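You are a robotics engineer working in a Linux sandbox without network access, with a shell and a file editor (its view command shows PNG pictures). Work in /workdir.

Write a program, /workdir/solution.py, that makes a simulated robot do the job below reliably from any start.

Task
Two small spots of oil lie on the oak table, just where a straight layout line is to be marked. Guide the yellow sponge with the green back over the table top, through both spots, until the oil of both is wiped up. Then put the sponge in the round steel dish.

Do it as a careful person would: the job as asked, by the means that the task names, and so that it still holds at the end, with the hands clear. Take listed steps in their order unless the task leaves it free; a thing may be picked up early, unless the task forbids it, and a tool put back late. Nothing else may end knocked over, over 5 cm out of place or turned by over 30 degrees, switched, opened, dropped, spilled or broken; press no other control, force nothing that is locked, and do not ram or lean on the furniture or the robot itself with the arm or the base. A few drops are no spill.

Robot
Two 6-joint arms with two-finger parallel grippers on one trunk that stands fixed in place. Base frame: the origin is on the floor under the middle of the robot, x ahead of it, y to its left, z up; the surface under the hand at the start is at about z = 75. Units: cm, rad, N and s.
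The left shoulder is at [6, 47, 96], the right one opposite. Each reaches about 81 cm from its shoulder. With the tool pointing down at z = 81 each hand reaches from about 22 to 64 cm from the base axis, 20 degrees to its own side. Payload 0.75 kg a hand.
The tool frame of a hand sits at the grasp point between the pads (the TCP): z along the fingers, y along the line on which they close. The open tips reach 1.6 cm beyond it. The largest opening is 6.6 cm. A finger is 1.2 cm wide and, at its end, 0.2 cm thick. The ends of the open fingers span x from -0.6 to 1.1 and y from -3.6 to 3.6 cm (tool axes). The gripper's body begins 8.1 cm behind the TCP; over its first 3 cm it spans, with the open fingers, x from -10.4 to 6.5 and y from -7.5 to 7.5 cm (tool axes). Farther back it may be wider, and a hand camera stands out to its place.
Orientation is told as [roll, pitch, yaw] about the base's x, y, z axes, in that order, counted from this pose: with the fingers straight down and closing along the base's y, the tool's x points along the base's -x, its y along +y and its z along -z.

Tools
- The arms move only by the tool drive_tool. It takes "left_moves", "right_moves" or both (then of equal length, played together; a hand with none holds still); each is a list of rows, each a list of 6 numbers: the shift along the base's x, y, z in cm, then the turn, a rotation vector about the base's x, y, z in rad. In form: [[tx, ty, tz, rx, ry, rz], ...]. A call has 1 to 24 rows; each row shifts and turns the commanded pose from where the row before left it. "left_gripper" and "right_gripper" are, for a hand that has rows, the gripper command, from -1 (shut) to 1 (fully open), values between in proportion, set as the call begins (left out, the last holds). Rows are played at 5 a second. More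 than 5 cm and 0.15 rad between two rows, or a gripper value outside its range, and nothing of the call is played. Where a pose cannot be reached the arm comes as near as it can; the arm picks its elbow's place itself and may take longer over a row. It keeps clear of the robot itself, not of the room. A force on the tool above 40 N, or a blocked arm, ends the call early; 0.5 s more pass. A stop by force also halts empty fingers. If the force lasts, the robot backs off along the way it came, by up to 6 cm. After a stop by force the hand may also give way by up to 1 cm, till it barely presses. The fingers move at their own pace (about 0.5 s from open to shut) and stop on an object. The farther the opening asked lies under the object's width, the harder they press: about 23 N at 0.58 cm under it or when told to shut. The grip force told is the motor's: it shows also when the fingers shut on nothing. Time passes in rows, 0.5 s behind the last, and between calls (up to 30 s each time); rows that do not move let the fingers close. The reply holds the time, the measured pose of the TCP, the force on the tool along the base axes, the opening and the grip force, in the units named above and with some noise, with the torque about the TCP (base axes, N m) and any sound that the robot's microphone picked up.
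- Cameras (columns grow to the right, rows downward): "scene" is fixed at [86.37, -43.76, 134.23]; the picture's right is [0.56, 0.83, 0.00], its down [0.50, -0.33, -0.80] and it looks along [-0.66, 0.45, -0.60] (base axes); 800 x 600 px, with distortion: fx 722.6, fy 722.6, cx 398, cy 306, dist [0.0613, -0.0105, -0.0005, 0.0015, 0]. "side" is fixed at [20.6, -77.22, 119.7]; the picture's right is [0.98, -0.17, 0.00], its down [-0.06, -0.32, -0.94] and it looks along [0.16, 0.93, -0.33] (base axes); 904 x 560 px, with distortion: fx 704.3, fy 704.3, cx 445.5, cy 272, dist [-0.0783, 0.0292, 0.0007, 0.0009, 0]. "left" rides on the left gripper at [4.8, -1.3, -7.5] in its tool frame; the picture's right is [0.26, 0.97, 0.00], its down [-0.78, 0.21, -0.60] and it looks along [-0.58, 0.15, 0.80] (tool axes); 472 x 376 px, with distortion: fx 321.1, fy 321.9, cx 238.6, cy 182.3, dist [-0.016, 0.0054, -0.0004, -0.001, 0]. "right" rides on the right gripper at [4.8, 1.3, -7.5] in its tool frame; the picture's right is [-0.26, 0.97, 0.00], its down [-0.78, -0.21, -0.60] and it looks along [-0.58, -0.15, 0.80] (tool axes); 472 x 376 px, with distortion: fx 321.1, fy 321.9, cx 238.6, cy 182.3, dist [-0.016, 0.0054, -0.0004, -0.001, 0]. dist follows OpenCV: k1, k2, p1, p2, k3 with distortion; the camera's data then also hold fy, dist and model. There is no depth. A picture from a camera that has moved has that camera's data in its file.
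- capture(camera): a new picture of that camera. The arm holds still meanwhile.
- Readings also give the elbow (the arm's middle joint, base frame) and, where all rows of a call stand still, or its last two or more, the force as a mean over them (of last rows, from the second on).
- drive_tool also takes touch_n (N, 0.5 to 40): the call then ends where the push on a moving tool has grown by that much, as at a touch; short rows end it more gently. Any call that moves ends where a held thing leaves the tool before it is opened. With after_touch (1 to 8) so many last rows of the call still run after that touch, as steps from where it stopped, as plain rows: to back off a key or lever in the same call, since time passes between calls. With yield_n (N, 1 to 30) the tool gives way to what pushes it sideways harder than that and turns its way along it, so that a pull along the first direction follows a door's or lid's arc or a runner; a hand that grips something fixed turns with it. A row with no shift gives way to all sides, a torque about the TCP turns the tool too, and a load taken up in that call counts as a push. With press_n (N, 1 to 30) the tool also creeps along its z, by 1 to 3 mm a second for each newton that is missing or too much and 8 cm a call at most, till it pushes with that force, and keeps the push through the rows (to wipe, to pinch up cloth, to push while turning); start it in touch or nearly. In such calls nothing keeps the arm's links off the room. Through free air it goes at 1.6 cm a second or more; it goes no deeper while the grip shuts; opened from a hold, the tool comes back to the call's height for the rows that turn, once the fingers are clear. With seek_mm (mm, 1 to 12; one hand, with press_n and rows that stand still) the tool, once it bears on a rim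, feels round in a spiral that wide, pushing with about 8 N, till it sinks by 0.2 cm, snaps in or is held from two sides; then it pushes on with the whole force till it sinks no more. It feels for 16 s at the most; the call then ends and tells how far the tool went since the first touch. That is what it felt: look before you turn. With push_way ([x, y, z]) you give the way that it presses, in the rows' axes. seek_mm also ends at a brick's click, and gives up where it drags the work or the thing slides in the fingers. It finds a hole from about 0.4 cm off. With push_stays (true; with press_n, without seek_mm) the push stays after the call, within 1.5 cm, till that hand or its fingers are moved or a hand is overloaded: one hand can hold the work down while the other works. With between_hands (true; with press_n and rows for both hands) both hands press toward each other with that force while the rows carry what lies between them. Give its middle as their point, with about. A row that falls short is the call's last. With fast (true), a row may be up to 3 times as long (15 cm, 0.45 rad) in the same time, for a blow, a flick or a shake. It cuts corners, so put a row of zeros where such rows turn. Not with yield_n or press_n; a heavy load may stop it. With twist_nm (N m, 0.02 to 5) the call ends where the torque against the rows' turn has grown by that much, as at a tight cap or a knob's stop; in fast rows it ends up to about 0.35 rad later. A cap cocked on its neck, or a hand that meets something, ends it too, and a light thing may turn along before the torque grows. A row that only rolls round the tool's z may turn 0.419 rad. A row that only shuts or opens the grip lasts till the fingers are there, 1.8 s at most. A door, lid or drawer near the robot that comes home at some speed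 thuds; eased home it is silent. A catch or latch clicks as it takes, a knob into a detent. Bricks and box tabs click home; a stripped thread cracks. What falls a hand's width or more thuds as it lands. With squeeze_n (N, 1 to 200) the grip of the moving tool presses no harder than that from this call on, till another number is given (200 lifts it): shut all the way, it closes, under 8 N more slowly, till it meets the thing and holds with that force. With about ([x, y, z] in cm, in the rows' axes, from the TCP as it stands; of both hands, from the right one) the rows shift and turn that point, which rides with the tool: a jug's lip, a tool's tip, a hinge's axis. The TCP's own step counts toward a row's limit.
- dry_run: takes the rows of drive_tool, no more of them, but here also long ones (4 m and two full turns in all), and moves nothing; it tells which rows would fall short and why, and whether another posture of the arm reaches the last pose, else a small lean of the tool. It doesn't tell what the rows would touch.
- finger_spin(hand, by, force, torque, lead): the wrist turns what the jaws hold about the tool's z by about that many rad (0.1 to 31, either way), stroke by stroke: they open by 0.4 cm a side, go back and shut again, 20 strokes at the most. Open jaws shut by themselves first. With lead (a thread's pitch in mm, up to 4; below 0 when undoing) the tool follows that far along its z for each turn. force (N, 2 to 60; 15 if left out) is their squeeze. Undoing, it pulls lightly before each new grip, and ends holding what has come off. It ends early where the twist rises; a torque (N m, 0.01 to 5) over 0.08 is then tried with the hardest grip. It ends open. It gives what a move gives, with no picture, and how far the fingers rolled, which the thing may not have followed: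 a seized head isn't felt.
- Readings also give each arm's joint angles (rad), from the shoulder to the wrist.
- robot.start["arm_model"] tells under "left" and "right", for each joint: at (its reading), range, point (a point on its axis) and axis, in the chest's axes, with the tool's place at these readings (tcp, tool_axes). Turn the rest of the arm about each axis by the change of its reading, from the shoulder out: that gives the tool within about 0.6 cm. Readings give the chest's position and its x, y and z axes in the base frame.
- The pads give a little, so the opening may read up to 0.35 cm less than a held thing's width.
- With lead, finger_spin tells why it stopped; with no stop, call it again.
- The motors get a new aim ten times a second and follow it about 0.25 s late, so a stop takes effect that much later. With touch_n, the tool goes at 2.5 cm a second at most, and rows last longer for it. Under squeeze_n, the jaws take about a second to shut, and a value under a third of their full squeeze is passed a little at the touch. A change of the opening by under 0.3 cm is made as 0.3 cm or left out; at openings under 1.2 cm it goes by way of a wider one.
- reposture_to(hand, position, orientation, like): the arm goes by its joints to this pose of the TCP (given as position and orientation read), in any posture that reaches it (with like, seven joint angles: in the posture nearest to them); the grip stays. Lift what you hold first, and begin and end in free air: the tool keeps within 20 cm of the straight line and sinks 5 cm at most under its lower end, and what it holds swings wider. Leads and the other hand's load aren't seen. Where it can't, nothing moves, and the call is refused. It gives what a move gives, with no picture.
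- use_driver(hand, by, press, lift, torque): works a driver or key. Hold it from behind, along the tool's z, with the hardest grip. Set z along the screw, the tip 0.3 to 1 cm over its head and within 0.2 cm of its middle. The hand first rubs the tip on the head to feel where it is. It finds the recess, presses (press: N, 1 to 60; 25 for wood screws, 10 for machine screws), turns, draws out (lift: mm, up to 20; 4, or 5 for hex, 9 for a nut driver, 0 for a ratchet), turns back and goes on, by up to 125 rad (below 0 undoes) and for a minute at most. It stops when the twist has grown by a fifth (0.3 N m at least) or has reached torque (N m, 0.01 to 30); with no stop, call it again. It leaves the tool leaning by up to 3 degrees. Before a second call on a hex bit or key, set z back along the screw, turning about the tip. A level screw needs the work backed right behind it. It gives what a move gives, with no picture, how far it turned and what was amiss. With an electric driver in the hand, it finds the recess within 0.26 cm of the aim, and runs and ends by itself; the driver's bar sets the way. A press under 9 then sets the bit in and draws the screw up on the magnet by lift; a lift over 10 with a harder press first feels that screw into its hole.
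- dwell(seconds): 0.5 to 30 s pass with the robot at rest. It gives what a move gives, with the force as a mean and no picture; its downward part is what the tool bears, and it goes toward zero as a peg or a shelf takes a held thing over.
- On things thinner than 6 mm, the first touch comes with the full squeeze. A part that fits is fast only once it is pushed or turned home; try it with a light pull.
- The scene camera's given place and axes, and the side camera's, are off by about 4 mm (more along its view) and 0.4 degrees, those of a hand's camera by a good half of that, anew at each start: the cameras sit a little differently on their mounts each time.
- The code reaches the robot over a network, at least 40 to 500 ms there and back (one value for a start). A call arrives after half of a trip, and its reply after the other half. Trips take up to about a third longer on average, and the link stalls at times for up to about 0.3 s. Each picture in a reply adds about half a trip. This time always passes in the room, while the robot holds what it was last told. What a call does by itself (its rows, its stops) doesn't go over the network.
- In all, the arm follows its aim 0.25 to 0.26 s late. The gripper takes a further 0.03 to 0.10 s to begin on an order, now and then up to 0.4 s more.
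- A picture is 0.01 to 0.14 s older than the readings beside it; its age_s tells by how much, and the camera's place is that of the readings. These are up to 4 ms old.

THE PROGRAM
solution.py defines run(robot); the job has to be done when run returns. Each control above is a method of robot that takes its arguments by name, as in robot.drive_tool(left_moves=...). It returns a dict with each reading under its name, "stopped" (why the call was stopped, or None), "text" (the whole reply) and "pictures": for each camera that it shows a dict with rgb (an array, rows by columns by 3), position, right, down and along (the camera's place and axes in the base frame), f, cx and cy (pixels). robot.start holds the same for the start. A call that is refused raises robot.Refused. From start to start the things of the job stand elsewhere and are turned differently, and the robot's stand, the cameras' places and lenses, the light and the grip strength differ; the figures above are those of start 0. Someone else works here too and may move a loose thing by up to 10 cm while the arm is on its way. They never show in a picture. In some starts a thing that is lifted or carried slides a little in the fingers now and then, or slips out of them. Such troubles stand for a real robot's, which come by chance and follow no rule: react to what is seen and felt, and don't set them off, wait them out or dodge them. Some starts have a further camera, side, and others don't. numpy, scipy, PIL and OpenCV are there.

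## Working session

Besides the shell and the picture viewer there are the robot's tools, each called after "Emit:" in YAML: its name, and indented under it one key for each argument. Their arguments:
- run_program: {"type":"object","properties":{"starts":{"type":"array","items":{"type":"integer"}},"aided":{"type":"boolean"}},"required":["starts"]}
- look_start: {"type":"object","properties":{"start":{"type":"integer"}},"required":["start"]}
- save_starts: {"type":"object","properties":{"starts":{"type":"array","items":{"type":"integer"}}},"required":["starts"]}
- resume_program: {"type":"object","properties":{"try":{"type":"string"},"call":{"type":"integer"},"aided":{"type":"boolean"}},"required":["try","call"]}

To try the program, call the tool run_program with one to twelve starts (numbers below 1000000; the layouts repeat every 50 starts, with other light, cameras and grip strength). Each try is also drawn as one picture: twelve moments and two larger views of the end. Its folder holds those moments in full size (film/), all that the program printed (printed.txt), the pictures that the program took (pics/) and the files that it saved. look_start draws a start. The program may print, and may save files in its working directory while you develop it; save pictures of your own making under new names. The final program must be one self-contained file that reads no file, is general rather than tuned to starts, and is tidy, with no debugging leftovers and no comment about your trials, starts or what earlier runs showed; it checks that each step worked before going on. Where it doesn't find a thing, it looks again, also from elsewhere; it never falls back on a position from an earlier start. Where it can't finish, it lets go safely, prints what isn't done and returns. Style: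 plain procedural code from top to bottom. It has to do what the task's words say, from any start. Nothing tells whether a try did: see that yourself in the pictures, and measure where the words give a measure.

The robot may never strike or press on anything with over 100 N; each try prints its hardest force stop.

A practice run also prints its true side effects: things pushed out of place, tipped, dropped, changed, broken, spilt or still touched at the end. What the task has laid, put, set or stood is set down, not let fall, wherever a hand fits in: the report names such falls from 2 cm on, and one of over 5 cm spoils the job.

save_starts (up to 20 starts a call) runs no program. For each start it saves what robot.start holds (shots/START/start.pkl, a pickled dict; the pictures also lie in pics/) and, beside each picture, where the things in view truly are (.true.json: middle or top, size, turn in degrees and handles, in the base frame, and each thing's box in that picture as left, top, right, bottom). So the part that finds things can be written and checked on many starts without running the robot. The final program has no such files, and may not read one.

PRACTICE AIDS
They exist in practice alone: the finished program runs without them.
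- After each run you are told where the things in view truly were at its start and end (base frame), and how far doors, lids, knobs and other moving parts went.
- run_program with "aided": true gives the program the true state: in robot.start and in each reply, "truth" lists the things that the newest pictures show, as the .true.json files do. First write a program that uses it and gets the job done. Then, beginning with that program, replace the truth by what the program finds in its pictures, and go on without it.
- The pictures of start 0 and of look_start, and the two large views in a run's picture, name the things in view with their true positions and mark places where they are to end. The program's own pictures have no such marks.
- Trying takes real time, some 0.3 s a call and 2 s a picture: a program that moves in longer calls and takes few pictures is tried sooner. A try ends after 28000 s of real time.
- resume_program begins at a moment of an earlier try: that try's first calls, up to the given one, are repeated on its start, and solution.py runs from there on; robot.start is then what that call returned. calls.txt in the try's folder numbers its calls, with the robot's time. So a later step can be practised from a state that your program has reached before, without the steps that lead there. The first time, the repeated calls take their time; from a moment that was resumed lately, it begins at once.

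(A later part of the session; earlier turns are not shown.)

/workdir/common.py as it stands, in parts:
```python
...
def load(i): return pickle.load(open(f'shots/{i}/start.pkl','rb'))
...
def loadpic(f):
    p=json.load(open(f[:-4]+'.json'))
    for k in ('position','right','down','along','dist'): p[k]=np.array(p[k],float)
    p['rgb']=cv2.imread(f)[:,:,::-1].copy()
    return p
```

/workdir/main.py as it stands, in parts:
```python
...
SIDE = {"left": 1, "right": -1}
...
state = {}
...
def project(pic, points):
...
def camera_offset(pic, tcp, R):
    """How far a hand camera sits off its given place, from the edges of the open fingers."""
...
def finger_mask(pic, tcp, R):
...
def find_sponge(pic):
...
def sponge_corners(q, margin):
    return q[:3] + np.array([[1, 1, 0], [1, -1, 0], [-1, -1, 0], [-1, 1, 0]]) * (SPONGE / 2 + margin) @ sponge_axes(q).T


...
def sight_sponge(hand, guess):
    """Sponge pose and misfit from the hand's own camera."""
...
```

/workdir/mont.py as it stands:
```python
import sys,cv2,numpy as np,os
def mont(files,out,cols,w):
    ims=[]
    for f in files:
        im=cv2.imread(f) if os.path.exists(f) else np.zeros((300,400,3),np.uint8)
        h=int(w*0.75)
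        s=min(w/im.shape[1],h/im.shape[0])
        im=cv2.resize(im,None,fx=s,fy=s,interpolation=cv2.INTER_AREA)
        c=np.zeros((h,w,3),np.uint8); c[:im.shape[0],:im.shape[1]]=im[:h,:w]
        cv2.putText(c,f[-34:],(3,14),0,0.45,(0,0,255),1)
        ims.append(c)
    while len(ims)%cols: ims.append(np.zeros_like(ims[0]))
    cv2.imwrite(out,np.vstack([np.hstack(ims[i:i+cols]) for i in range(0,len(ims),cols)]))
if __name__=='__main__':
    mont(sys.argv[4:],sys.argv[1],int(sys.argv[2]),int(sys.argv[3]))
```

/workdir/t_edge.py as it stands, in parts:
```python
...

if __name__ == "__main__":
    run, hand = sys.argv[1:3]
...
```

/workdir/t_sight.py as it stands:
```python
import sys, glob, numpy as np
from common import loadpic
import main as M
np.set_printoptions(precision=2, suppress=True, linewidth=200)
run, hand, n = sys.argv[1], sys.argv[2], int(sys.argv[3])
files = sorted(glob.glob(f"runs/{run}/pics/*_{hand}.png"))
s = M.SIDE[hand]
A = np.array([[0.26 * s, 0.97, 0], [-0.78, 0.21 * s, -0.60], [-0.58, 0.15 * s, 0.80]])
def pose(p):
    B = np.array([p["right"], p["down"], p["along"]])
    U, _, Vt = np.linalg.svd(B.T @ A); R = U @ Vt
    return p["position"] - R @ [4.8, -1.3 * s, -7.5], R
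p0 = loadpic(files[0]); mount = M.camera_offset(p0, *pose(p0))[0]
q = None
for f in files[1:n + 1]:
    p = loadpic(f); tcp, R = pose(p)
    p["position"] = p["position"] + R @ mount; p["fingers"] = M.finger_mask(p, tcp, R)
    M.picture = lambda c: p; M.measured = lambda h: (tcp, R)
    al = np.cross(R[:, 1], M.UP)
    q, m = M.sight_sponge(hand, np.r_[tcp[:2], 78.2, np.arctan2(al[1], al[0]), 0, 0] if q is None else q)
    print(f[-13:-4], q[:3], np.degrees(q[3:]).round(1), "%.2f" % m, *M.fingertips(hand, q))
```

View /workdir/runs/036_start42/film.png

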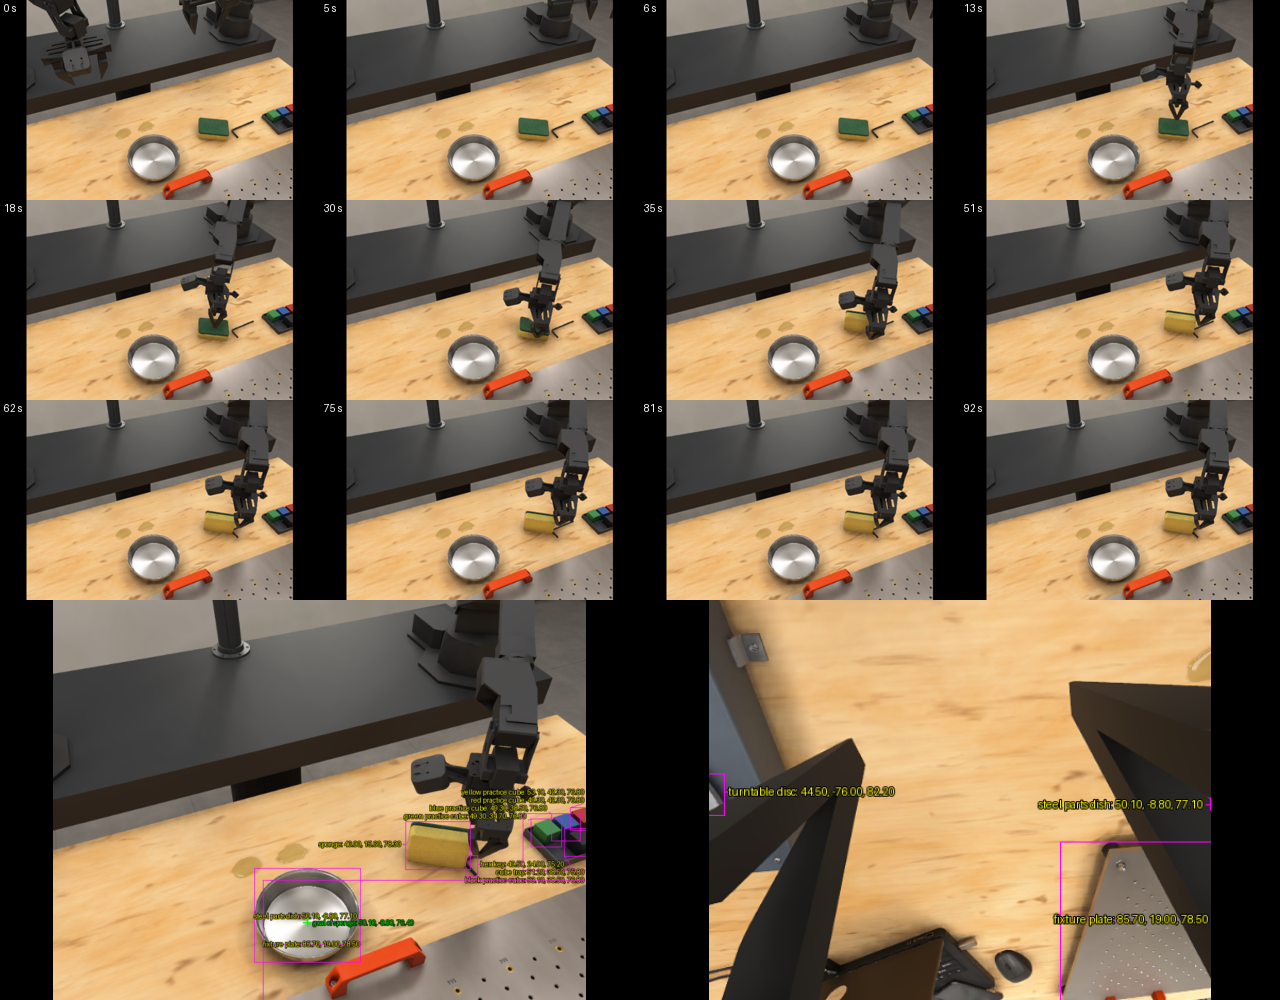

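```bash
cd /workdir; cut -c1-150 runs/036_start42/calls.txt | head -60; python t_sight.py 036_start42 left 30; python mont.py view/m.png 5 320 runs/036_start42/pics/*_left.png
```

```text
1 2.8 s drive_tool
2 5.2 s drive_tool
3 5.5 s capture
4 5.9 s capture
5 6.3 s capture
6 10.6 s drive_tool
7 12.9 s drive_tool
8 13.1 s capture
9 13.5 s capture
10 15.3 s drive_tool
11 15.6 s capture
12 18.1 s drive_tool
13 18.3 s capture
14 20.6 s drive_tool
15 20.8 s capture
16 23.9 s drive_tool
17 24.1 s capture
18 26.0 s drive_tool
19 26.2 s capture
20 27.9 s drive_tool
21 28.2 s capture
22 30.1 s drive_tool
23 31.8 s drive_tool
24 33.5 s drive_tool
25 35.3 s drive_tool
26 36.8 s drive_tool
27 37.1 s capture
28 39.7 s drive_tool
29 40.0 s capture
30 43.6 s drive_tool
31 43.9 s capture
32 47.5 s drive_tool
33 47.7 s capture
34 51.2 s drive_tool
35 51.6 s capture
36 55.1 s drive_tool
37 56.9 s drive_tool
38 58.6 s drive_tool
39 58.8 s capture
40 62.3 s drive_tool
41 62.5 s capture
42 66.1 s drive_tool
43 66.3 s capture
44 69.8 s drive_tool
45 70.0 s capture
46 73.5 s drive_tool
47 75.3 s drive_tool
48 77.0 s drive_tool
49 77.2 s capture
50 80.7 s drive_tool
51 80.9 s capture
52 84.4 s drive_tool
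53 84.6 s capture
54 88.0 s drive_tool
55 88.3 s capture
56 91.7 s drive_tool
/011_left [46.47 13.07 79.11] [-116.7   -3.1    1.2] 0.01 [-0.2  -4.05  3.71] [0.19 2.41 4.99]
/013_left [46.55 13.27 79.09] [-116.5   -3.1    1.2] 0.01 [ 0.39 -4.04  1.55] [0.41 2.35 3.19]
/015_left [46.62 13.38 79.09] [-116.4   -3.2    1. ] 0.01 [ 0.16 -4.06 -0.39] [0.2  2.36 1.15]
/018_left [46.59 13.37 79.09] [-116.3   -3.1    0.7] 0.01 [-0.03 -3.11 -0.56] [-0.02  3.32  0.93]
/021_left [46.7  13.16 78.98] [-116.9   -3.6    1.3] 0.03 [-0.06 -3.14 -1.08] [-0.14  3.46 -1.02]
/023_left [46.7  13.16 78.96] [-117.    -4.2    1.3] 0.06 [ 0.11 -3.1  -1.48] [ 0.09  3.5  -1.43]
/025_left [46.69 13.17 78.97] [-116.9   -4.3    0.9] 0.06 [ 0.09 -3.13 -1.53] [ 0.07  3.47 -1.54]
/033_left [46.17 13.22 78.53] [-132.4  -28.4   28.7] 1.24 [-6.21 -4.18  1.74] [-6.87  2.31  2.71]
/035_left [45.56 11.96 77.76] [-128.5  -30.5   28. ] 1.11 [-3.95 -4.52  7.09] [-4.21  2.04  7.79]
/038_left [45.81 12.23 78.18] [-125.1  -22.    21. ] 1.02 [-4.55 -4.33  6.69] [-4.88  2.22  7.44]
/040_left [45.59 11.95 77.51] [-128.6  -30.5   27.6] 1.08 [-3.16 -4.44  8.14] [-3.4   2.11  8.88]
/043_left [46.05 12.55 78.22] [-126.1  -25.1   23.1] 0.97 [-3.27 -4.17  7.72] [-3.43  2.37  8.58]
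/048_left [40.98 14.61 77.84] [-129.9  -33.4   26. ] 1.05 [-3.44  1.32  8.17] [-3.95  7.89  8.57]
/051_left [41.35 15.07 78.22] [-130.6  -33.4   24.6] 1.00 [-3.24  1.15  7.56] [-3.92  7.71  7.87]
/053_left [41.45 15.24 78.32] [-129.8  -32.4   23.9] 0.99 [-3.16  1.21  7.43] [-3.79  7.77  7.76]
/056_left [41.87 16.05 79.31] [-127.3  -24.8   18. ] 0.87 [-3.43  1.56  6.62] [-4.    8.12  7.06]
/061_left [41.3  15.69 79.45] [-128.2  -24.8   19.7] 0.87 [-4.88  1.47  5.37] [-5.65  8.02  5.76]
/064_left [41.53 15.96 79.71] [-128.3  -24.4   17.4] 0.84 [-4.62  1.28  5.05] [-5.5   7.81  5.3 ]
/066_left [41.58 16.03 79.82] [-128.   -23.6   16.7] 0.83 [-4.67  1.28  4.9 ] [-5.53  7.82  5.14]
/069_left [41.65 16.05 79.33] [-127.8  -26.2   20.1] 0.85 [-3.3   1.68  6.76] [-3.85  8.24  7.3 ]
```

View /workdir/view/m.png

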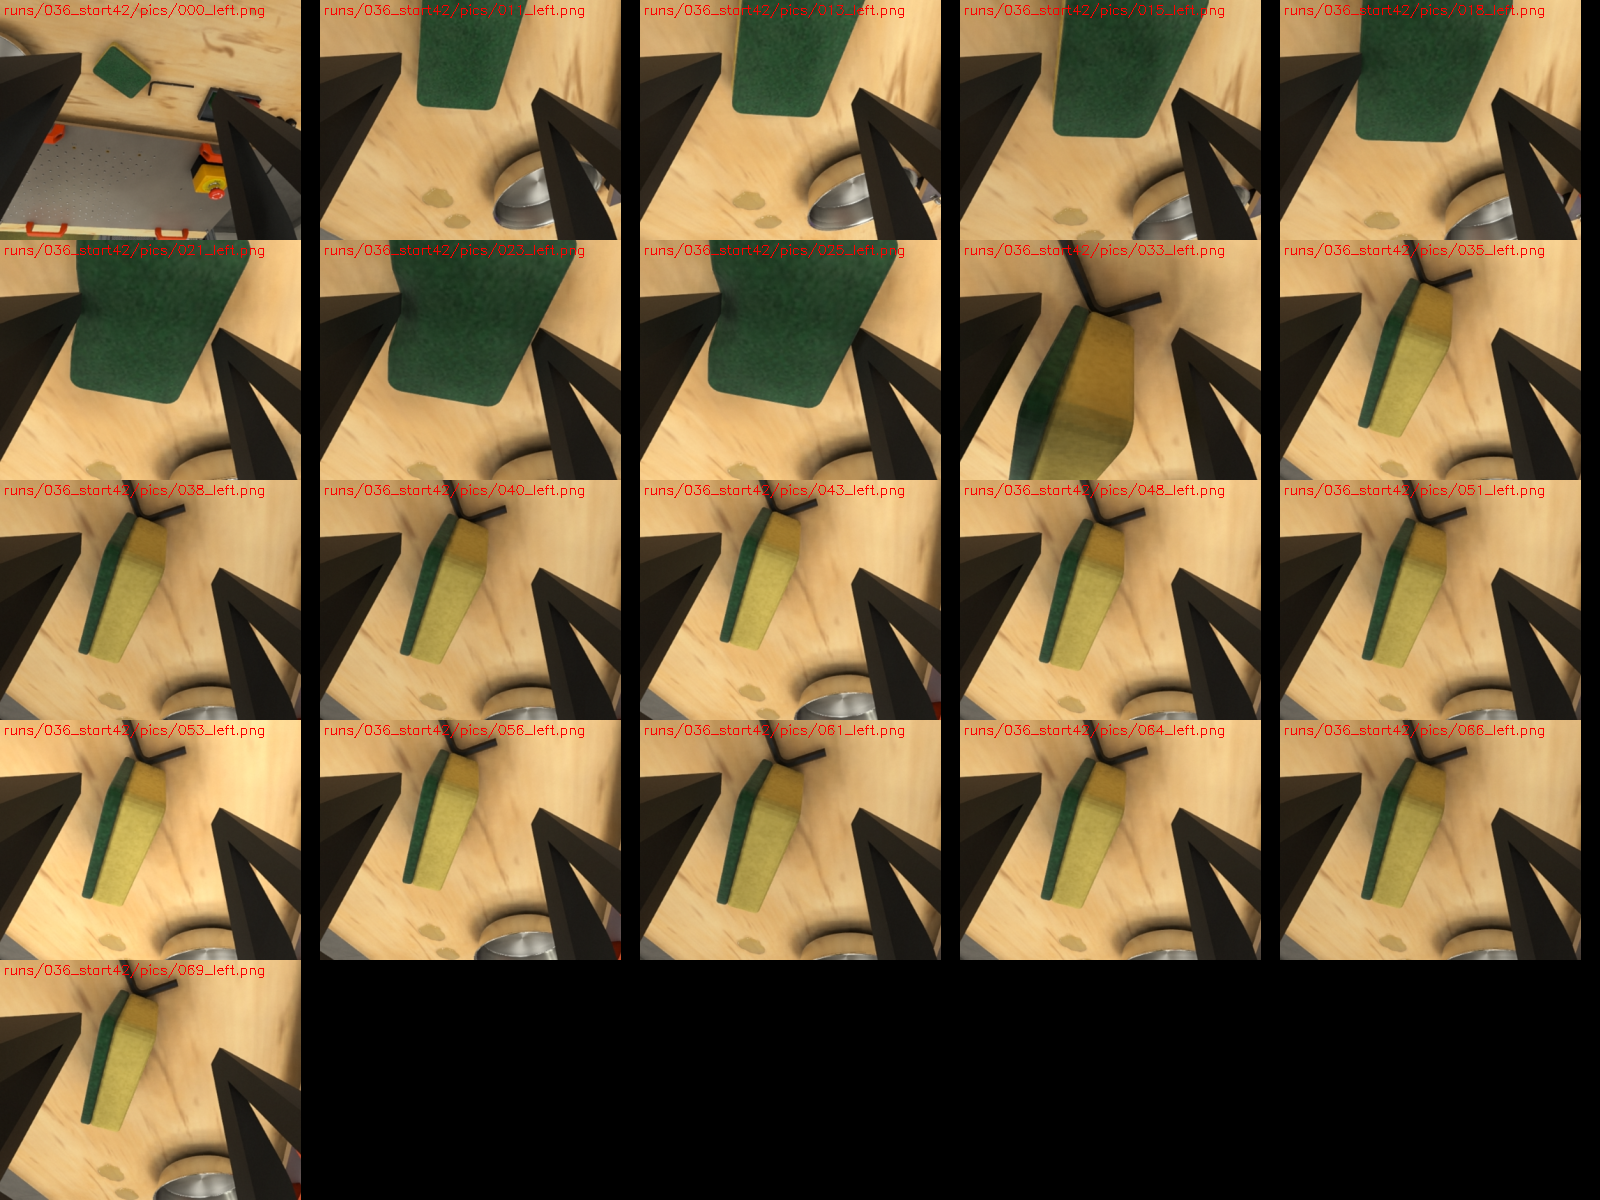

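```bash
cd /workdir; python t_sight.py 036_start45 left 70 | cut -c1-120; ls runs/036_start45/pics/*_right.png | wc -l; python mont.py view/m.png 8 200 $(ls runs/036_start45/pics/*_left.png runs/036_start45/pics/*_right.png | sort | sed -n 3,66p)
```

```text
/012_left [35.01  6.54 78.01] [-48.6   1.4  -0.6] 0.01 [-1.15 -3.3   6.55] [-1.25  3.04  4.73]
/014_left [34.97  6.46 78.03] [-48.7   1.4  -0.6] 0.01 [-0.01 -2.37  3.05] [0.06 4.03 1.47]
/017_left [34.9   6.42 78.01] [-48.7   1.4  -0.6] 0.01 [ 0.26 -2.35  1.25] [ 0.28  4.06 -0.31]
/019_left [34.67  6.28 78.04] [-47.9   1.2  -0.8] 0.01 [-0.06 -3.22  0.83] [-0.01  3.2  -0.72]
/022_left [34.54  6.05 78.22] [-44.9   0.9  -1.1] 0.01 [-0.58 -3.38 -0.98] [-0.23  3.21 -1.03]
/024_left [34.65  6.04 78.29] [-45.   -0.5   0.9] 0.02 [-0.03 -3.34 -2.09] [-0.04  3.25 -1.75]
/028_left [35.79  5.76 77.01] [-44.6  -5.6  -3. ] 0.91 [-1.02 -3.92 -0.77] [-0.96  2.66 -0.31]
/035_left [35.78  6.82 78.19] [-76.2   0.9  -1. ] 0.01 [-0.12 -3.25 -1.55] [-0.02  3.35 -1.55]
/042_left [35.33  7.31 78.07] [-74.1   0.9  -0.9] 0.03 [-5.94 -3.14 -2.02] [-5.59  3.45 -2.15]
/044_left [35.47  7.35 78.11] [-73.9   1.9  -0.8] 0.03 [-6.17 -3.21  2.05] [-5.79  3.38  1.89]
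41
```

View /workdir/view/m.png

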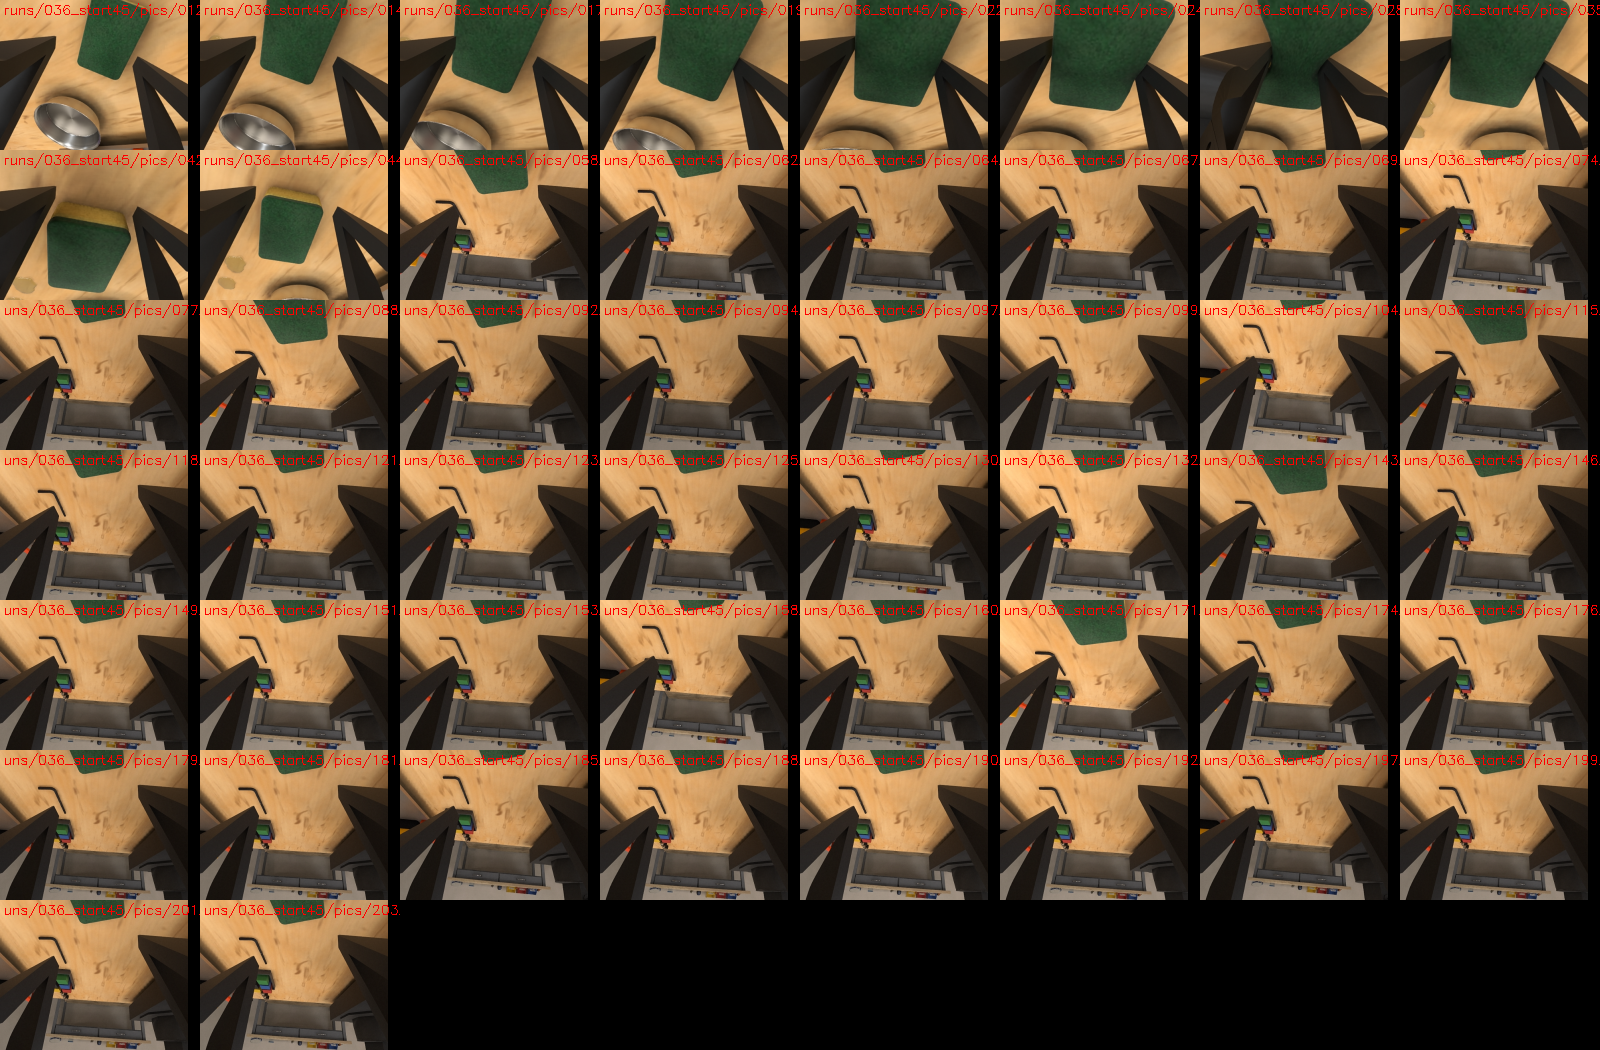

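```bash
cd /workdir; python t_sight.py 036_start45 right 9 | cut -c1-120; cat > /tmp/t2.py <<'EOF'
import sys, glob; sys.path.insert(0, "/workdir")
import numpy as np
from scipy.spatial.transform import Rotation
from common import loadpic
import main as M
np.set_printoptions(precision=2, suppress=True, linewidth=200)
def pose(p, hand):
    s = M.SIDE[hand]
    A = np.array([[0.26 * s, 0.97, 0], [-0.78, 0.21 * s, -0.60], [-0.58, 0.15 * s, 0.80]])
    B = np.array([p["right"], p["down"], p["along"]])
    U, _, Vt = np.linalg.svd(B.T @ A); R = U @ Vt
    return p["position"] - R @ [4.8, -1.3 * s, -7.5], R
run, hand = sys.argv[1:3]
p0 = loadpic(f"runs/{run}/pics/000_{hand}.png"); print("mount", M.camera_offset(p0, *pose(p0, hand)))
for f in sorted(glob.glob(f"runs/{run}/pics/*_{hand}.png"))[1:int(sys.argv[3])]:
    tcp, R = pose(loadpic(f), hand); print(f[-13:], tcp, Rotation.from_matrix(R @ M.DOWN).as_euler("xyz"))
M.state["dish"] = np.array([47., -10])
for f in sorted(glob.glob(f"runs/{run}/pics/*_scene.png"))[:12]:
    print(f[-13:], M.find_sponge(loadpic(f)))
EOF
python /tmp/t2.py 036_start45 right 10; cat runs/036_start45/pics/000_right.json | head -30 | tr -d ' \n'; echo; python t_sight.py 036_start49 left 14 | cut -c1-120;  python t_sight.py 036_start49 right 14 | cut -c1-120; python mont.py view/m.png 10 160 $(ls runs/036_start49/pics/*_left.png runs/036_start49/pics/*_right.png | sort | sed -n 3,102p)
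```

```text
058_right [35.46  7.26 77.88] [109.   -1.8  -1.1] 0.01 [ 0.01 -2.49  5.61] [0.26 3.98 4.31]
062_right [35.62  7.09 77.87] [109.2  -1.1  -0.4] 0.01 [ 0.18 -2.13  9.15] [0.36 4.37 7.99]
064_right [35.68  7.06 77.83] [109.4  -0.7   0.1] 0.01 [ 0.49 -2.34  9.77] [0.72 4.14 8.52]
067_right [35.7   7.02 77.82] [109.6  -0.2   0.6] 0.01 [ 0.62 -2.27  9.76] [0.87 4.2  8.5 ]
069_right [35.68  7.06 77.83] [109.4  -0.7   0.1] 0.01 [ 0.48 -2.38  9.82] [0.71 4.1  8.56]
074_right [35.73  6.99 77.82] [109.   -0.1  -0.1] 0.01 [ 0.73 -2.33 12.02] [ 0.94  4.12 10.63]
077_right [35.68  7.06 77.82] [109.3  -0.6   0.1] 0.01 [ 0.5  -2.35  9.72] [0.73 4.13 8.49]
088_right [35.47  7.25 77.88] [109.   -1.8  -1.1] 0.01 [ 0.04 -2.44  5.59] [0.31 4.03 4.31]
092_right [35.62  7.09 77.85] [109.1  -1.3  -0.6] 0.01 [ 0.13 -2.12  9.15] [0.33 4.38 8.03]
mount (array([ 0.03, -0.11,  0.06]), np.float32(0.7654273))
058_right.png [34.39  6.9  84.39] [-0.22 -0.37  1.95]
062_right.png [34.23  6.8  88.01] [-0.19 -0.35  1.95]
064_right.png [34.46  7.08 88.55] [-0.2  -0.36  1.95]
067_right.png [34.46  7.07 88.54] [-0.19 -0.36  1.94]
069_right.png [34.49  7.09 88.59] [-0.2  -0.36  1.95]
074_right.png [34.37  7.1  90.7 ] [-0.23 -0.38  1.96]
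077_right.png [34.46  7.07 88.5 ] [-0.2  -0.36  1.94]
088_right.png [34.35  6.92 84.38] [-0.22 -0.37  1.95]
092_right.png [34.21  6.79 88.01] [-0.19 -0.35  1.94]
000_scene.png [34.22  6.97 78.2   2.31  0.01 -0.  ]
004_scene.png None
005_scene.png None
007_scene.png None
011_scene.png None
049_scene.png None
050_scene.png None
052_scene.png None
056_scene.png [34.67  8.14 78.2   1.87  0.    0.  ]
079_scene.png None
080_scene.png None
082_scene.png None
{"position":[26.52,-15.39,113.06],"right":[0.2544,0.967,-0.0118],"down":[0.7794,-0.1978,0.5946],"along":[0.5726,-0.1604,-0.8039],"f":321.1,"cx":238.6,"cy":182.3,"fy":321.9,"dist":[-0.016,0.0054,-0.0004,-0.001,0],"model":"radial","age_s":0.029}
/010_left [32.94 17.09 79.09] [23.7 -2.7  0.8] 0.01 [-0.4  -2.    5.29] [-0.27  4.46  3.96]
/012_left [33.1  17.24 79.12] [24.  -2.4  0.4] 0.01 [-0.13 -2.75  3.28] [-0.09  3.65  1.67]
/014_left [33.16 17.34 79.12] [24.1 -2.2  0.3] 0.01 [-0.08 -2.81  1.05] [-0.09  3.6  -0.54]
/017_left [33.13 17.33 79.1 ] [24.1 -2.1  0.3] 0.01 [-0.04 -3.08  0.86] [-0.04  3.34 -0.67]
/019_left [32.92 17.05 79.01] [23.7 -2.5  1.2] 0.02 [ 0.39 -3.69 -0.91] [ 0.33  2.91 -0.95]
/022_left [32.92 17.04 79.01] [23.7 -2.5  1.2] 0.02 [ 0.39 -3.72 -0.9 ] [ 0.33  2.88 -0.94]
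/026_left [32.24 17.56 79.04] [23.2 -2.6  1.5] 0.01 [ 0.49 -3.99  1.48] [0.38 2.61 1.68]
/035_left [32.37 17.79 79.11] [23.3 -2.6  0.8] 0.01 [-0.49 -2.02  5.23] [-0.39  4.45  3.91]
/037_left [32.57 17.92 79.12] [23.5 -2.4  0.4] 0.01 [-0.01 -2.63  3.42] [0.04 3.76 1.79]
/039_left [32.64 18.02 79.09] [23.7 -2.1  0.1] 0.01 [-0.16 -2.73  0.8 ] [-0.16  3.68 -0.77]
/042_left [32.58 18.06 79.07] [23.7 -2.1  0.2] 0.01 [ 0.02 -3.26  0.8 ] [-0.01  3.16 -0.76]
/044_left [32.34 17.77 79.  ] [23.4 -2.7  1.1] 0.01 [ 0.37 -3.52 -0.85] [ 0.37  3.08 -0.81]
/047_left [32.28 17.84 79.03] [24.4 -4.3 -0.5] 0.04 [ 0.07 -3.72 -1.83] [ 0.18  2.87 -1.61]
/049_left [32.27 17.87 79.04] [24.5 -4.9 -0.9] 0.04 [ 0.05 -3.69 -1.94] [ 0.17  2.9  -1.64]
297_right [30.21  9.64 78.05] [96.8 -0.1  2.1] 0.01 [ 0.73 -2.25  6.06] [0.12 4.12 4.46]
299_right [30.39  9.63 77.94] [97.1  0.4  2.6] 0.01 [ 0.84 -2.17  3.61] [0.84 4.21 1.93]
301_right [30.53  9.62 78.03] [97.   0.3  2.6] 0.02 [ 0.5  -2.3   0.86] [ 0.48  4.11 -0.72]
303_right [30.65  9.82 78.07] [97.3 -0.2  2.3] 0.06 [-0.13 -3.17  0.49] [-0.1   3.25 -1.04]
305_right [30.94 10.2  78.15] [94.9 -1.1  2.4] 0.04 [ 0.15 -3.32 -1.11] [-0.12  3.28 -1.18]
307_right [31.3  10.29 78.15] [92.2 -0.8  2.4] 0.07 [ 0.45 -3.33 -1.9 ] [ 0.14  3.26 -1.94]
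309_right [31.38 10.49 77.92] [94.1  1.4  3.3] 1.00 [ 0.24 -3.29 -1.56] [ 0.17  3.3  -1.69]
323_right [ 32.05 -26.12  80.45] [109.6  33.8 -26.8] 1.47 [-1.44 -1.03  0.36] [ 4.88  0.76 -0.33]
334_right [ 31.96 -26.08  80.31] [109.9  34.  -26.8] 1.39 [-1.44 -1.01  0.4 ] [ 4.88  0.78 -0.28]
340_right [53.35 -6.31 83.44] [109.6  35.6 -27.6] 1.41 [-1.43 -1.12  0.32] [ 4.86  0.7  -0.44]
345_right [52.64 -4.6  79.55] [41.   1.4  2. ] 0.55 [ 0.49 -3.28 -1.81] [ 0.22  3.31 -1.64]
351_right [52.22 -5.29 79.46] [38.7  1.   1.6] 0.04 [-4.08 -3.36 -1.44] [-4.6   3.22 -1.41]
353_right [52.12 -5.25 79.47] [39.   1.3  1.7] 0.03 [-4.36 -3.31  1.67] [-4.88  3.27  1.67]
359_right [51.92 -5.24 79.42] [39.1  1.2  2. ] 0.02 [-6.22 -2.27  8.59] [-6.71  4.32  8.5 ]
```

View /workdir/view/m.png

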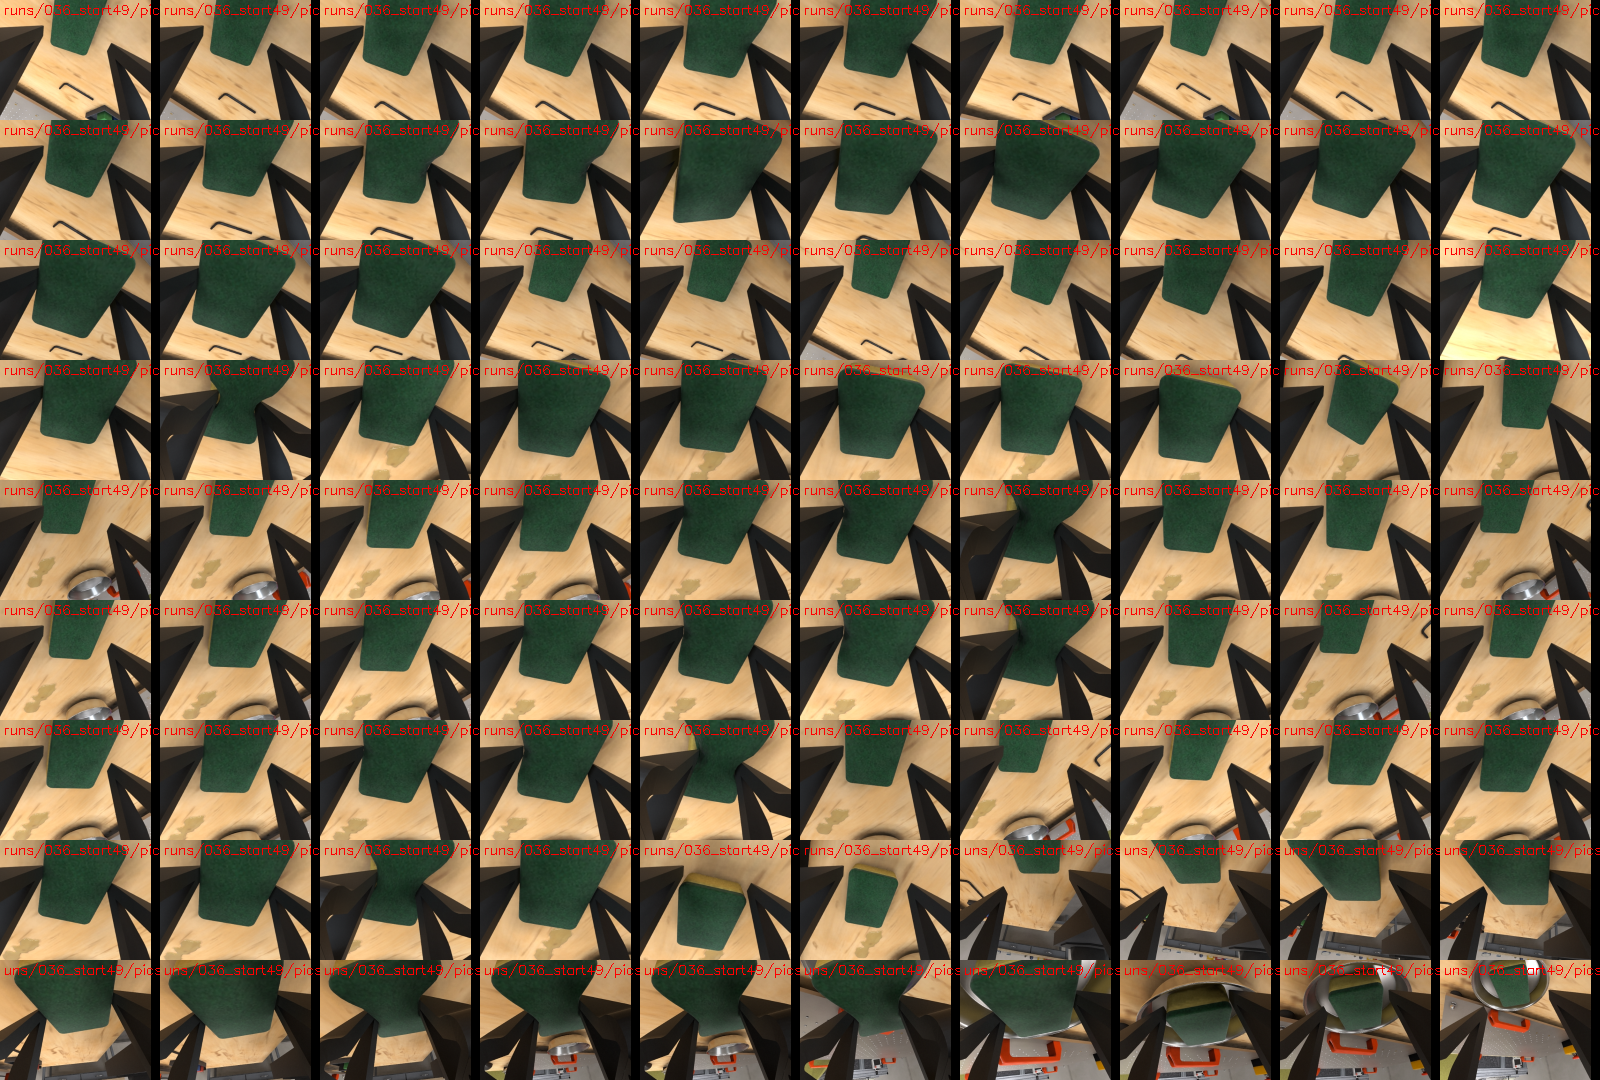

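```bash
cd /workdir; python mont.py view/m.png 3 520 runs/036_start45/pics/{000,052,056}_scene.png; cat runs/036_start45/pics/000_scene.json | tr -d ' \n' | cut -c1-200; echo; ls shots | wc -l; python - <<'EOF'
import glob, json, numpy as np
ps = {}
for f in glob.glob("shots/*/pics/000_scene.json") + glob.glob("runs/*/pics/000_scene.json"):
    n = int(f.split("/")[1].split("start")[-1]); ps[n] = json.load(open(f))["position"]
P = np.array(list(ps.values())); print(len(P), P.min(0), P.max(0))
for n in sorted(ps, key=lambda n: ps[n][1])[:14]: print(n, ps[n])
EOF
```

```text
{"position":[27.77,-69.61,130.53],"right":[1.0,0.0042,0.0],"down":[0.0021,-0.5128,-0.8585],"along":[-0.0036,0.8585,-0.5128],"f":803.8,"cx":398.0,"cy":306.0,"fy":803.8,"dist":[0.0613,-0.0105,-0.0005,0.

40
74 [-11.59 -72.   130.53] [133.11  51.67 183.05]
1482 [109.07, -72.0, 152.97]
45 [27.77, -69.61, 130.53]
46 [80.07, -63.77, 183.05]
650107 [95.99, -59.59, 175.47]
19 [85.41, -54.38, 134.18]
17 [80.75, -53.15, 137.43]
31401 [79.82, -50.25, 132.04]
4 [78.68, -46.28, 145.17]
845004 [97.48, -46.18, 173.44]
6003 [-10.05, -45.52, 139.14]
777039 [95.2, -44.36, 134.63]
123437 [68.38, -44.18, 151.78]
27 [-7.92, -44.07, 149.46]
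16 [83.27, -43.79, 143.98]
```

View /workdir/view/m.png

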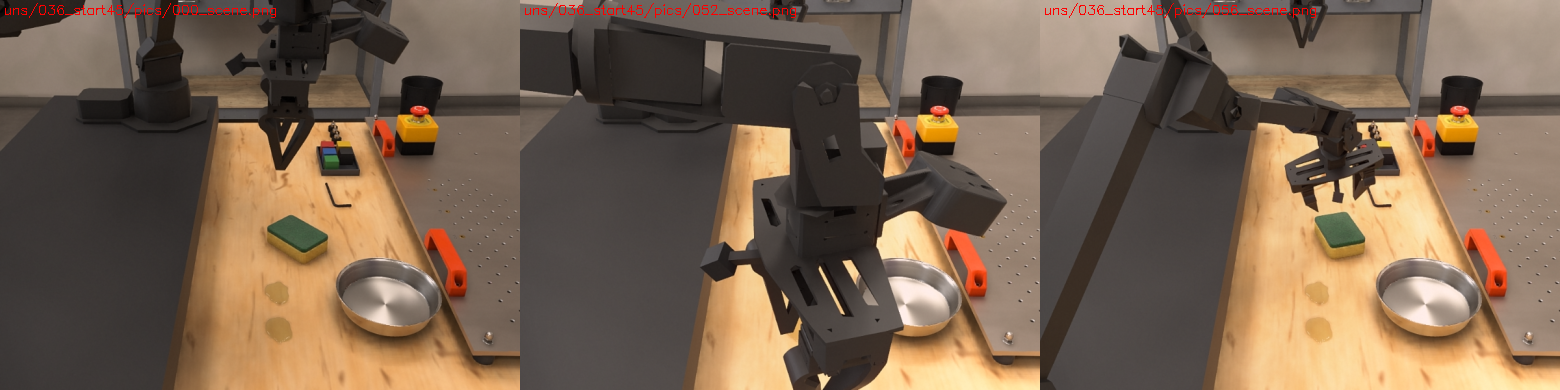

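```bash
cd /workdir; cat > overlay.py <<'EOF'
"""overlay.py run hand n1 n2 ... : modelled fingers and fitted sponge over hand pictures"""
import sys, glob, numpy as np, cv2
from common import loadpic
import main as M
np.set_printoptions(precision=2, suppress=True, linewidth=200)
def pose(p, hand):
    s = M.SIDE[hand]
    A = np.array([[0.26 * s, 0.97, 0], [-0.78, 0.21 * s, -0.60], [-0.58, 0.15 * s, 0.80]])
    B = np.array([p["right"], p["down"], p["along"]])
    U, _, Vt = np.linalg.svd(B.T @ A); R = U @ Vt
    return p["position"] - R @ [4.8, -1.3 * s, -7.5], R
def tiles(run, hand, names, k=1.6):
    p0 = loadpic(f"runs/{run}/pics/000_{hand}.png"); mount, c = M.camera_offset(p0, *pose(p0, hand)); print(run, "mount", mount, c)
    out = []
    for n in names:
        p = loadpic(f"runs/{run}/pics/{n}_{hand}.png"); tcp, R = pose(p, hand)
        print("   here", M.camera_offset(p, tcp, R))
        p["position"] = p["position"] + R @ mount; p["fingers"] = M.finger_mask(p, tcp, R)
        M.picture = lambda c: p; M.measured = lambda h: (tcp, R)
        al = np.cross(R[:, 1], M.UP)
        q, m = M.sight_sponge(hand, np.r_[tcp[:2], 78.2, np.arctan2(al[1], al[0]), 0, 0])
        im = cv2.resize((255 * (p["rgb"][..., ::-1] / 255.) ** 0.6).astype(np.uint8), None, fx=k, fy=k, interpolation=cv2.INTER_CUBIC)
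        finger = np.array([[1.11, 4.0, 0.2], [0.8, 3.5, 1.6], [0.8, 3.3, 1.6], [-0.19, 3.3, 1.6], [-0.53, 3.37, 0.2]])
        for f in (finger, finger * [1, -1, 1]):
            cv2.polylines(im, [np.round(((M.project(p, tcp + f @ R.T) + .5) * k - .5) * 8).astype(np.int32)], False, (0, 0, 255), 1, cv2.LINE_AA, 3)
        if m < 1:
            cv2.polylines(im, [np.round(((M.project(p, M.sponge_corners(q, 0) - [0, 0, .1]) + .5) * k - .5) * 8).astype(np.int32)], True, (255, 255, 0), 1, cv2.LINE_AA, 3)
        cv2.putText(im, f"{run} {n}", (3, 14), 0, 0.5, (0, 0, 255), 1)
        out.append(im[:int(300 * k), int(60 * k):int(420 * k)])
    return out
if __name__ == "__main__":
    rows = []
    for spec in sys.argv[1:]:
        run, hand, *names = spec.split(",")
        rows.append(np.hstack(tiles(run, hand, names)))
    cv2.imwrite("view/m.png", np.vstack(rows))
EOF
python overlay.py 036_start42,left,015,018,021 036_start49,left,014,017,019
```

```text
036_start42 mount [ 0.12  0.35 -0.38] 0.5399898
   here (array([-0.16,  0.21,  0.26]), np.float32(0.8493548))
   here (array([-0.16,  0.21,  0.26]), np.float32(0.65505195))
   here (array([-0.16,  0.21,  0.25]), np.float32(0.61564344))
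036_start49 mount [ 0.06  0.15 -0.57] 0.5362778
   here (array([-0.19,  0.02,  0.04]), np.float32(0.83488566))
   here (array([-0.19,  0.02,  0.05]), np.float32(0.8377479))
   here (array([-0.19,  0.02,  0.03]), np.float32(0.6453492))
```

View /workdir/view/m.png

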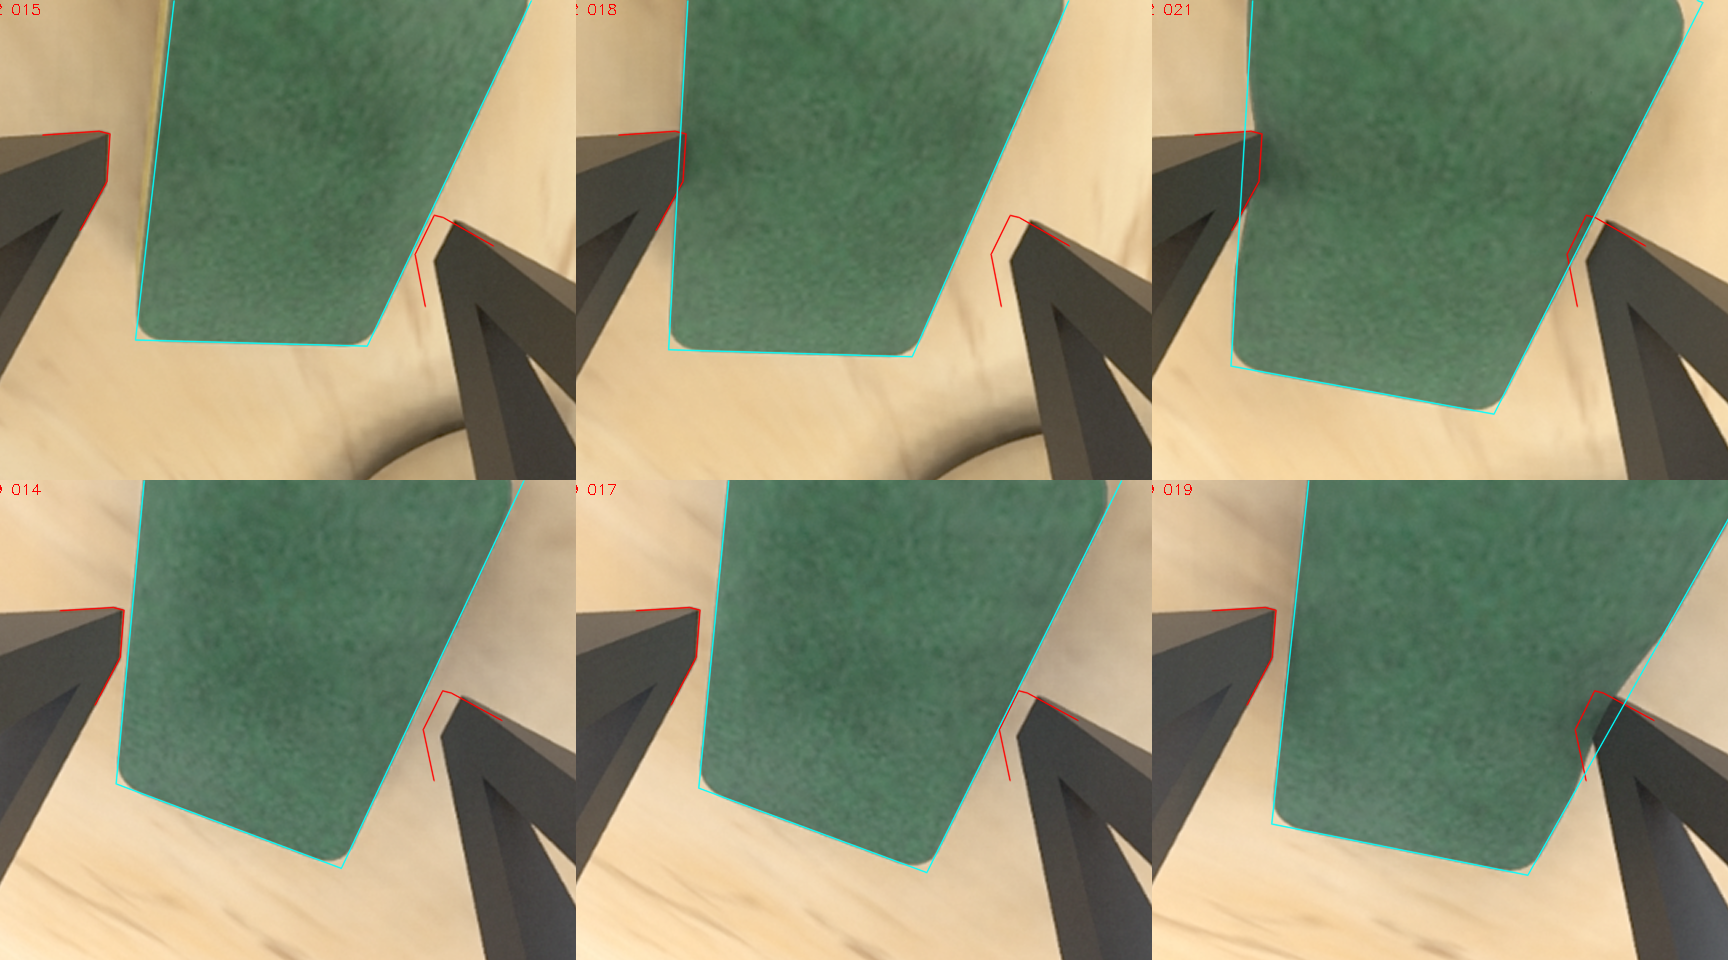

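Emit:
save_starts:
  starts: [2000,2001,2002,2003,2004,2005,2006,2007,2008,2009,2010,2011,2012,2013,2014,2015,2016,2017,2018,2019]

```text
shots/2000: start.pkl, pics/000_scene.true.json, pics/000_right.true.json, pics/000_left.true.json, pics/000_side.true.json
shots/2001: start.pkl, pics/000_scene.true.json, pics/000_right.true.json, pics/000_left.true.json, pics/000_side.true.json
shots/2002: start.pkl, pics/000_scene.true.json, pics/000_right.true.json, pics/000_left.true.json, pics/000_side.true.json
shots/2003: start.pkl, pics/000_scene.true.json, pics/000_right.true.json, pics/000_left.true.json, pics/000_side.true.json
shots/2004: start.pkl, pics/000_scene.true.json, pics/000_right.true.json, pics/000_left.true.json, pics/000_side.true.json
shots/2005: start.pkl, pics/000_scene.true.json, pics/000_right.true.json, pics/000_left.true.json, pics/000_side.true.json
shots/2006: start.pkl, pics/000_scene.true.json, pics/000_right.true.json, pics/000_left.true.json, pics/000_side.true.json
shots/2007: start.pkl, pics/000_scene.true.json, pics/000_right.true.json, pics/000_left.true.json, pics/000_side.true.json
shots/2008: start.pkl, pics/000_scene.true.json, pics/000_right.true.json, pics/000_left.true.json, pics/000_side.true.json
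shots/2009: start.pkl, pics/000_scene.true.json, pics/000_right.true.json, pics/000_left.true.json, pics/000_side.true.json
shots/2010: start.pkl, pics/000_scene.true.json, pics/000_right.true.json, pics/000_left.true.json, pics/000_side.true.json
shots/2011: start.pkl, pics/000_scene.true.json, pics/000_right.true.json, pics/000_left.true.json, pics/000_side.true.json
shots/2012: start.pkl, pics/000_scene.true.json, pics/000_right.true.json, pics/000_left.true.json, pics/000_side.true.json
shots/2013: start.pkl, pics/000_scene.true.json, pics/000_right.true.json, pics/000_left.true.json, pics/000_side.true.json
shots/2014: start.pkl, pics/000_scene.true.json, pics/000_right.true.json, pics/000_left.true.json, pics/000_side.true.json
shots/2015: start.pkl, pics/000_scene.true.json, pics/000_right.true.json, pics/000_left.true.json, pics/000_side.true.json
shots/2016: start.pkl, pics/000_scene.true.json, pics/000_right.true.json, pics/000_left.true.json, pics/000_side.true.json
shots/2017: start.pkl, pics/000_scene.true.json, pics/000_right.true.json, pics/000_left.true.json, pics/000_side.true.json
shots/2018: start.pkl, pics/000_scene.true.json, pics/000_right.true.json, pics/000_left.true.json, pics/000_side.true.json
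shots/2019: start.pkl, pics/000_scene.true.json, pics/000_right.true.json, pics/000_left.true.json, pics/000_side.true.json
```

```bash
cd /workdir; cat > /tmp/t3.py <<'EOF'
import sys, glob; sys.path.insert(0, "/workdir")
import numpy as np
from common import loadpic
import main as M
from overlay import pose
np.set_printoptions(precision=2, suppress=True, linewidth=200)
rows = []
for run in sorted(glob.glob("runs/02[7-9]_*") + glob.glob("runs/03[46]_*")):
    for hand in M.SIDE:
        fs = sorted(glob.glob(f"{run}/pics/*_{hand}.png"))
        if len(fs) < 3: continue
        r = []
        for f in fs[:3]:
            p = loadpic(f); r.append(M.camera_offset(p, *pose(p, hand)))
        d01, d12 = abs(r[0][0] - r[1][0]).max(), abs(r[1][0] - r[2][0]).max()
        rows.append((d01, d12))
        if max(d01, d12) > 0.09: print(run, hand, *["%s %.2f" % x for x in r])
print(len(rows), np.percentile(rows, [50, 90], axis=0))
EOF
python /tmp/t3.py
```

```text
runs/034_start1162 left [ 0.34 -0.4  -0.42] 0.40 [ 0.12 -0.18  0.04] 0.54 [ 0.12 -0.17  0.05] 0.66
runs/036_start42 left [ 0.12  0.35 -0.38] 0.54 [-0.16  0.21  0.25] 0.84 [-0.16  0.21  0.25] 0.86
runs/036_start49 left [ 0.06  0.15 -0.57] 0.54 [-0.19  0.02  0.05] 0.86 [-0.19  0.02  0.05] 0.86
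93 [[0.01 0.01]
 [0.02 0.01]]
```

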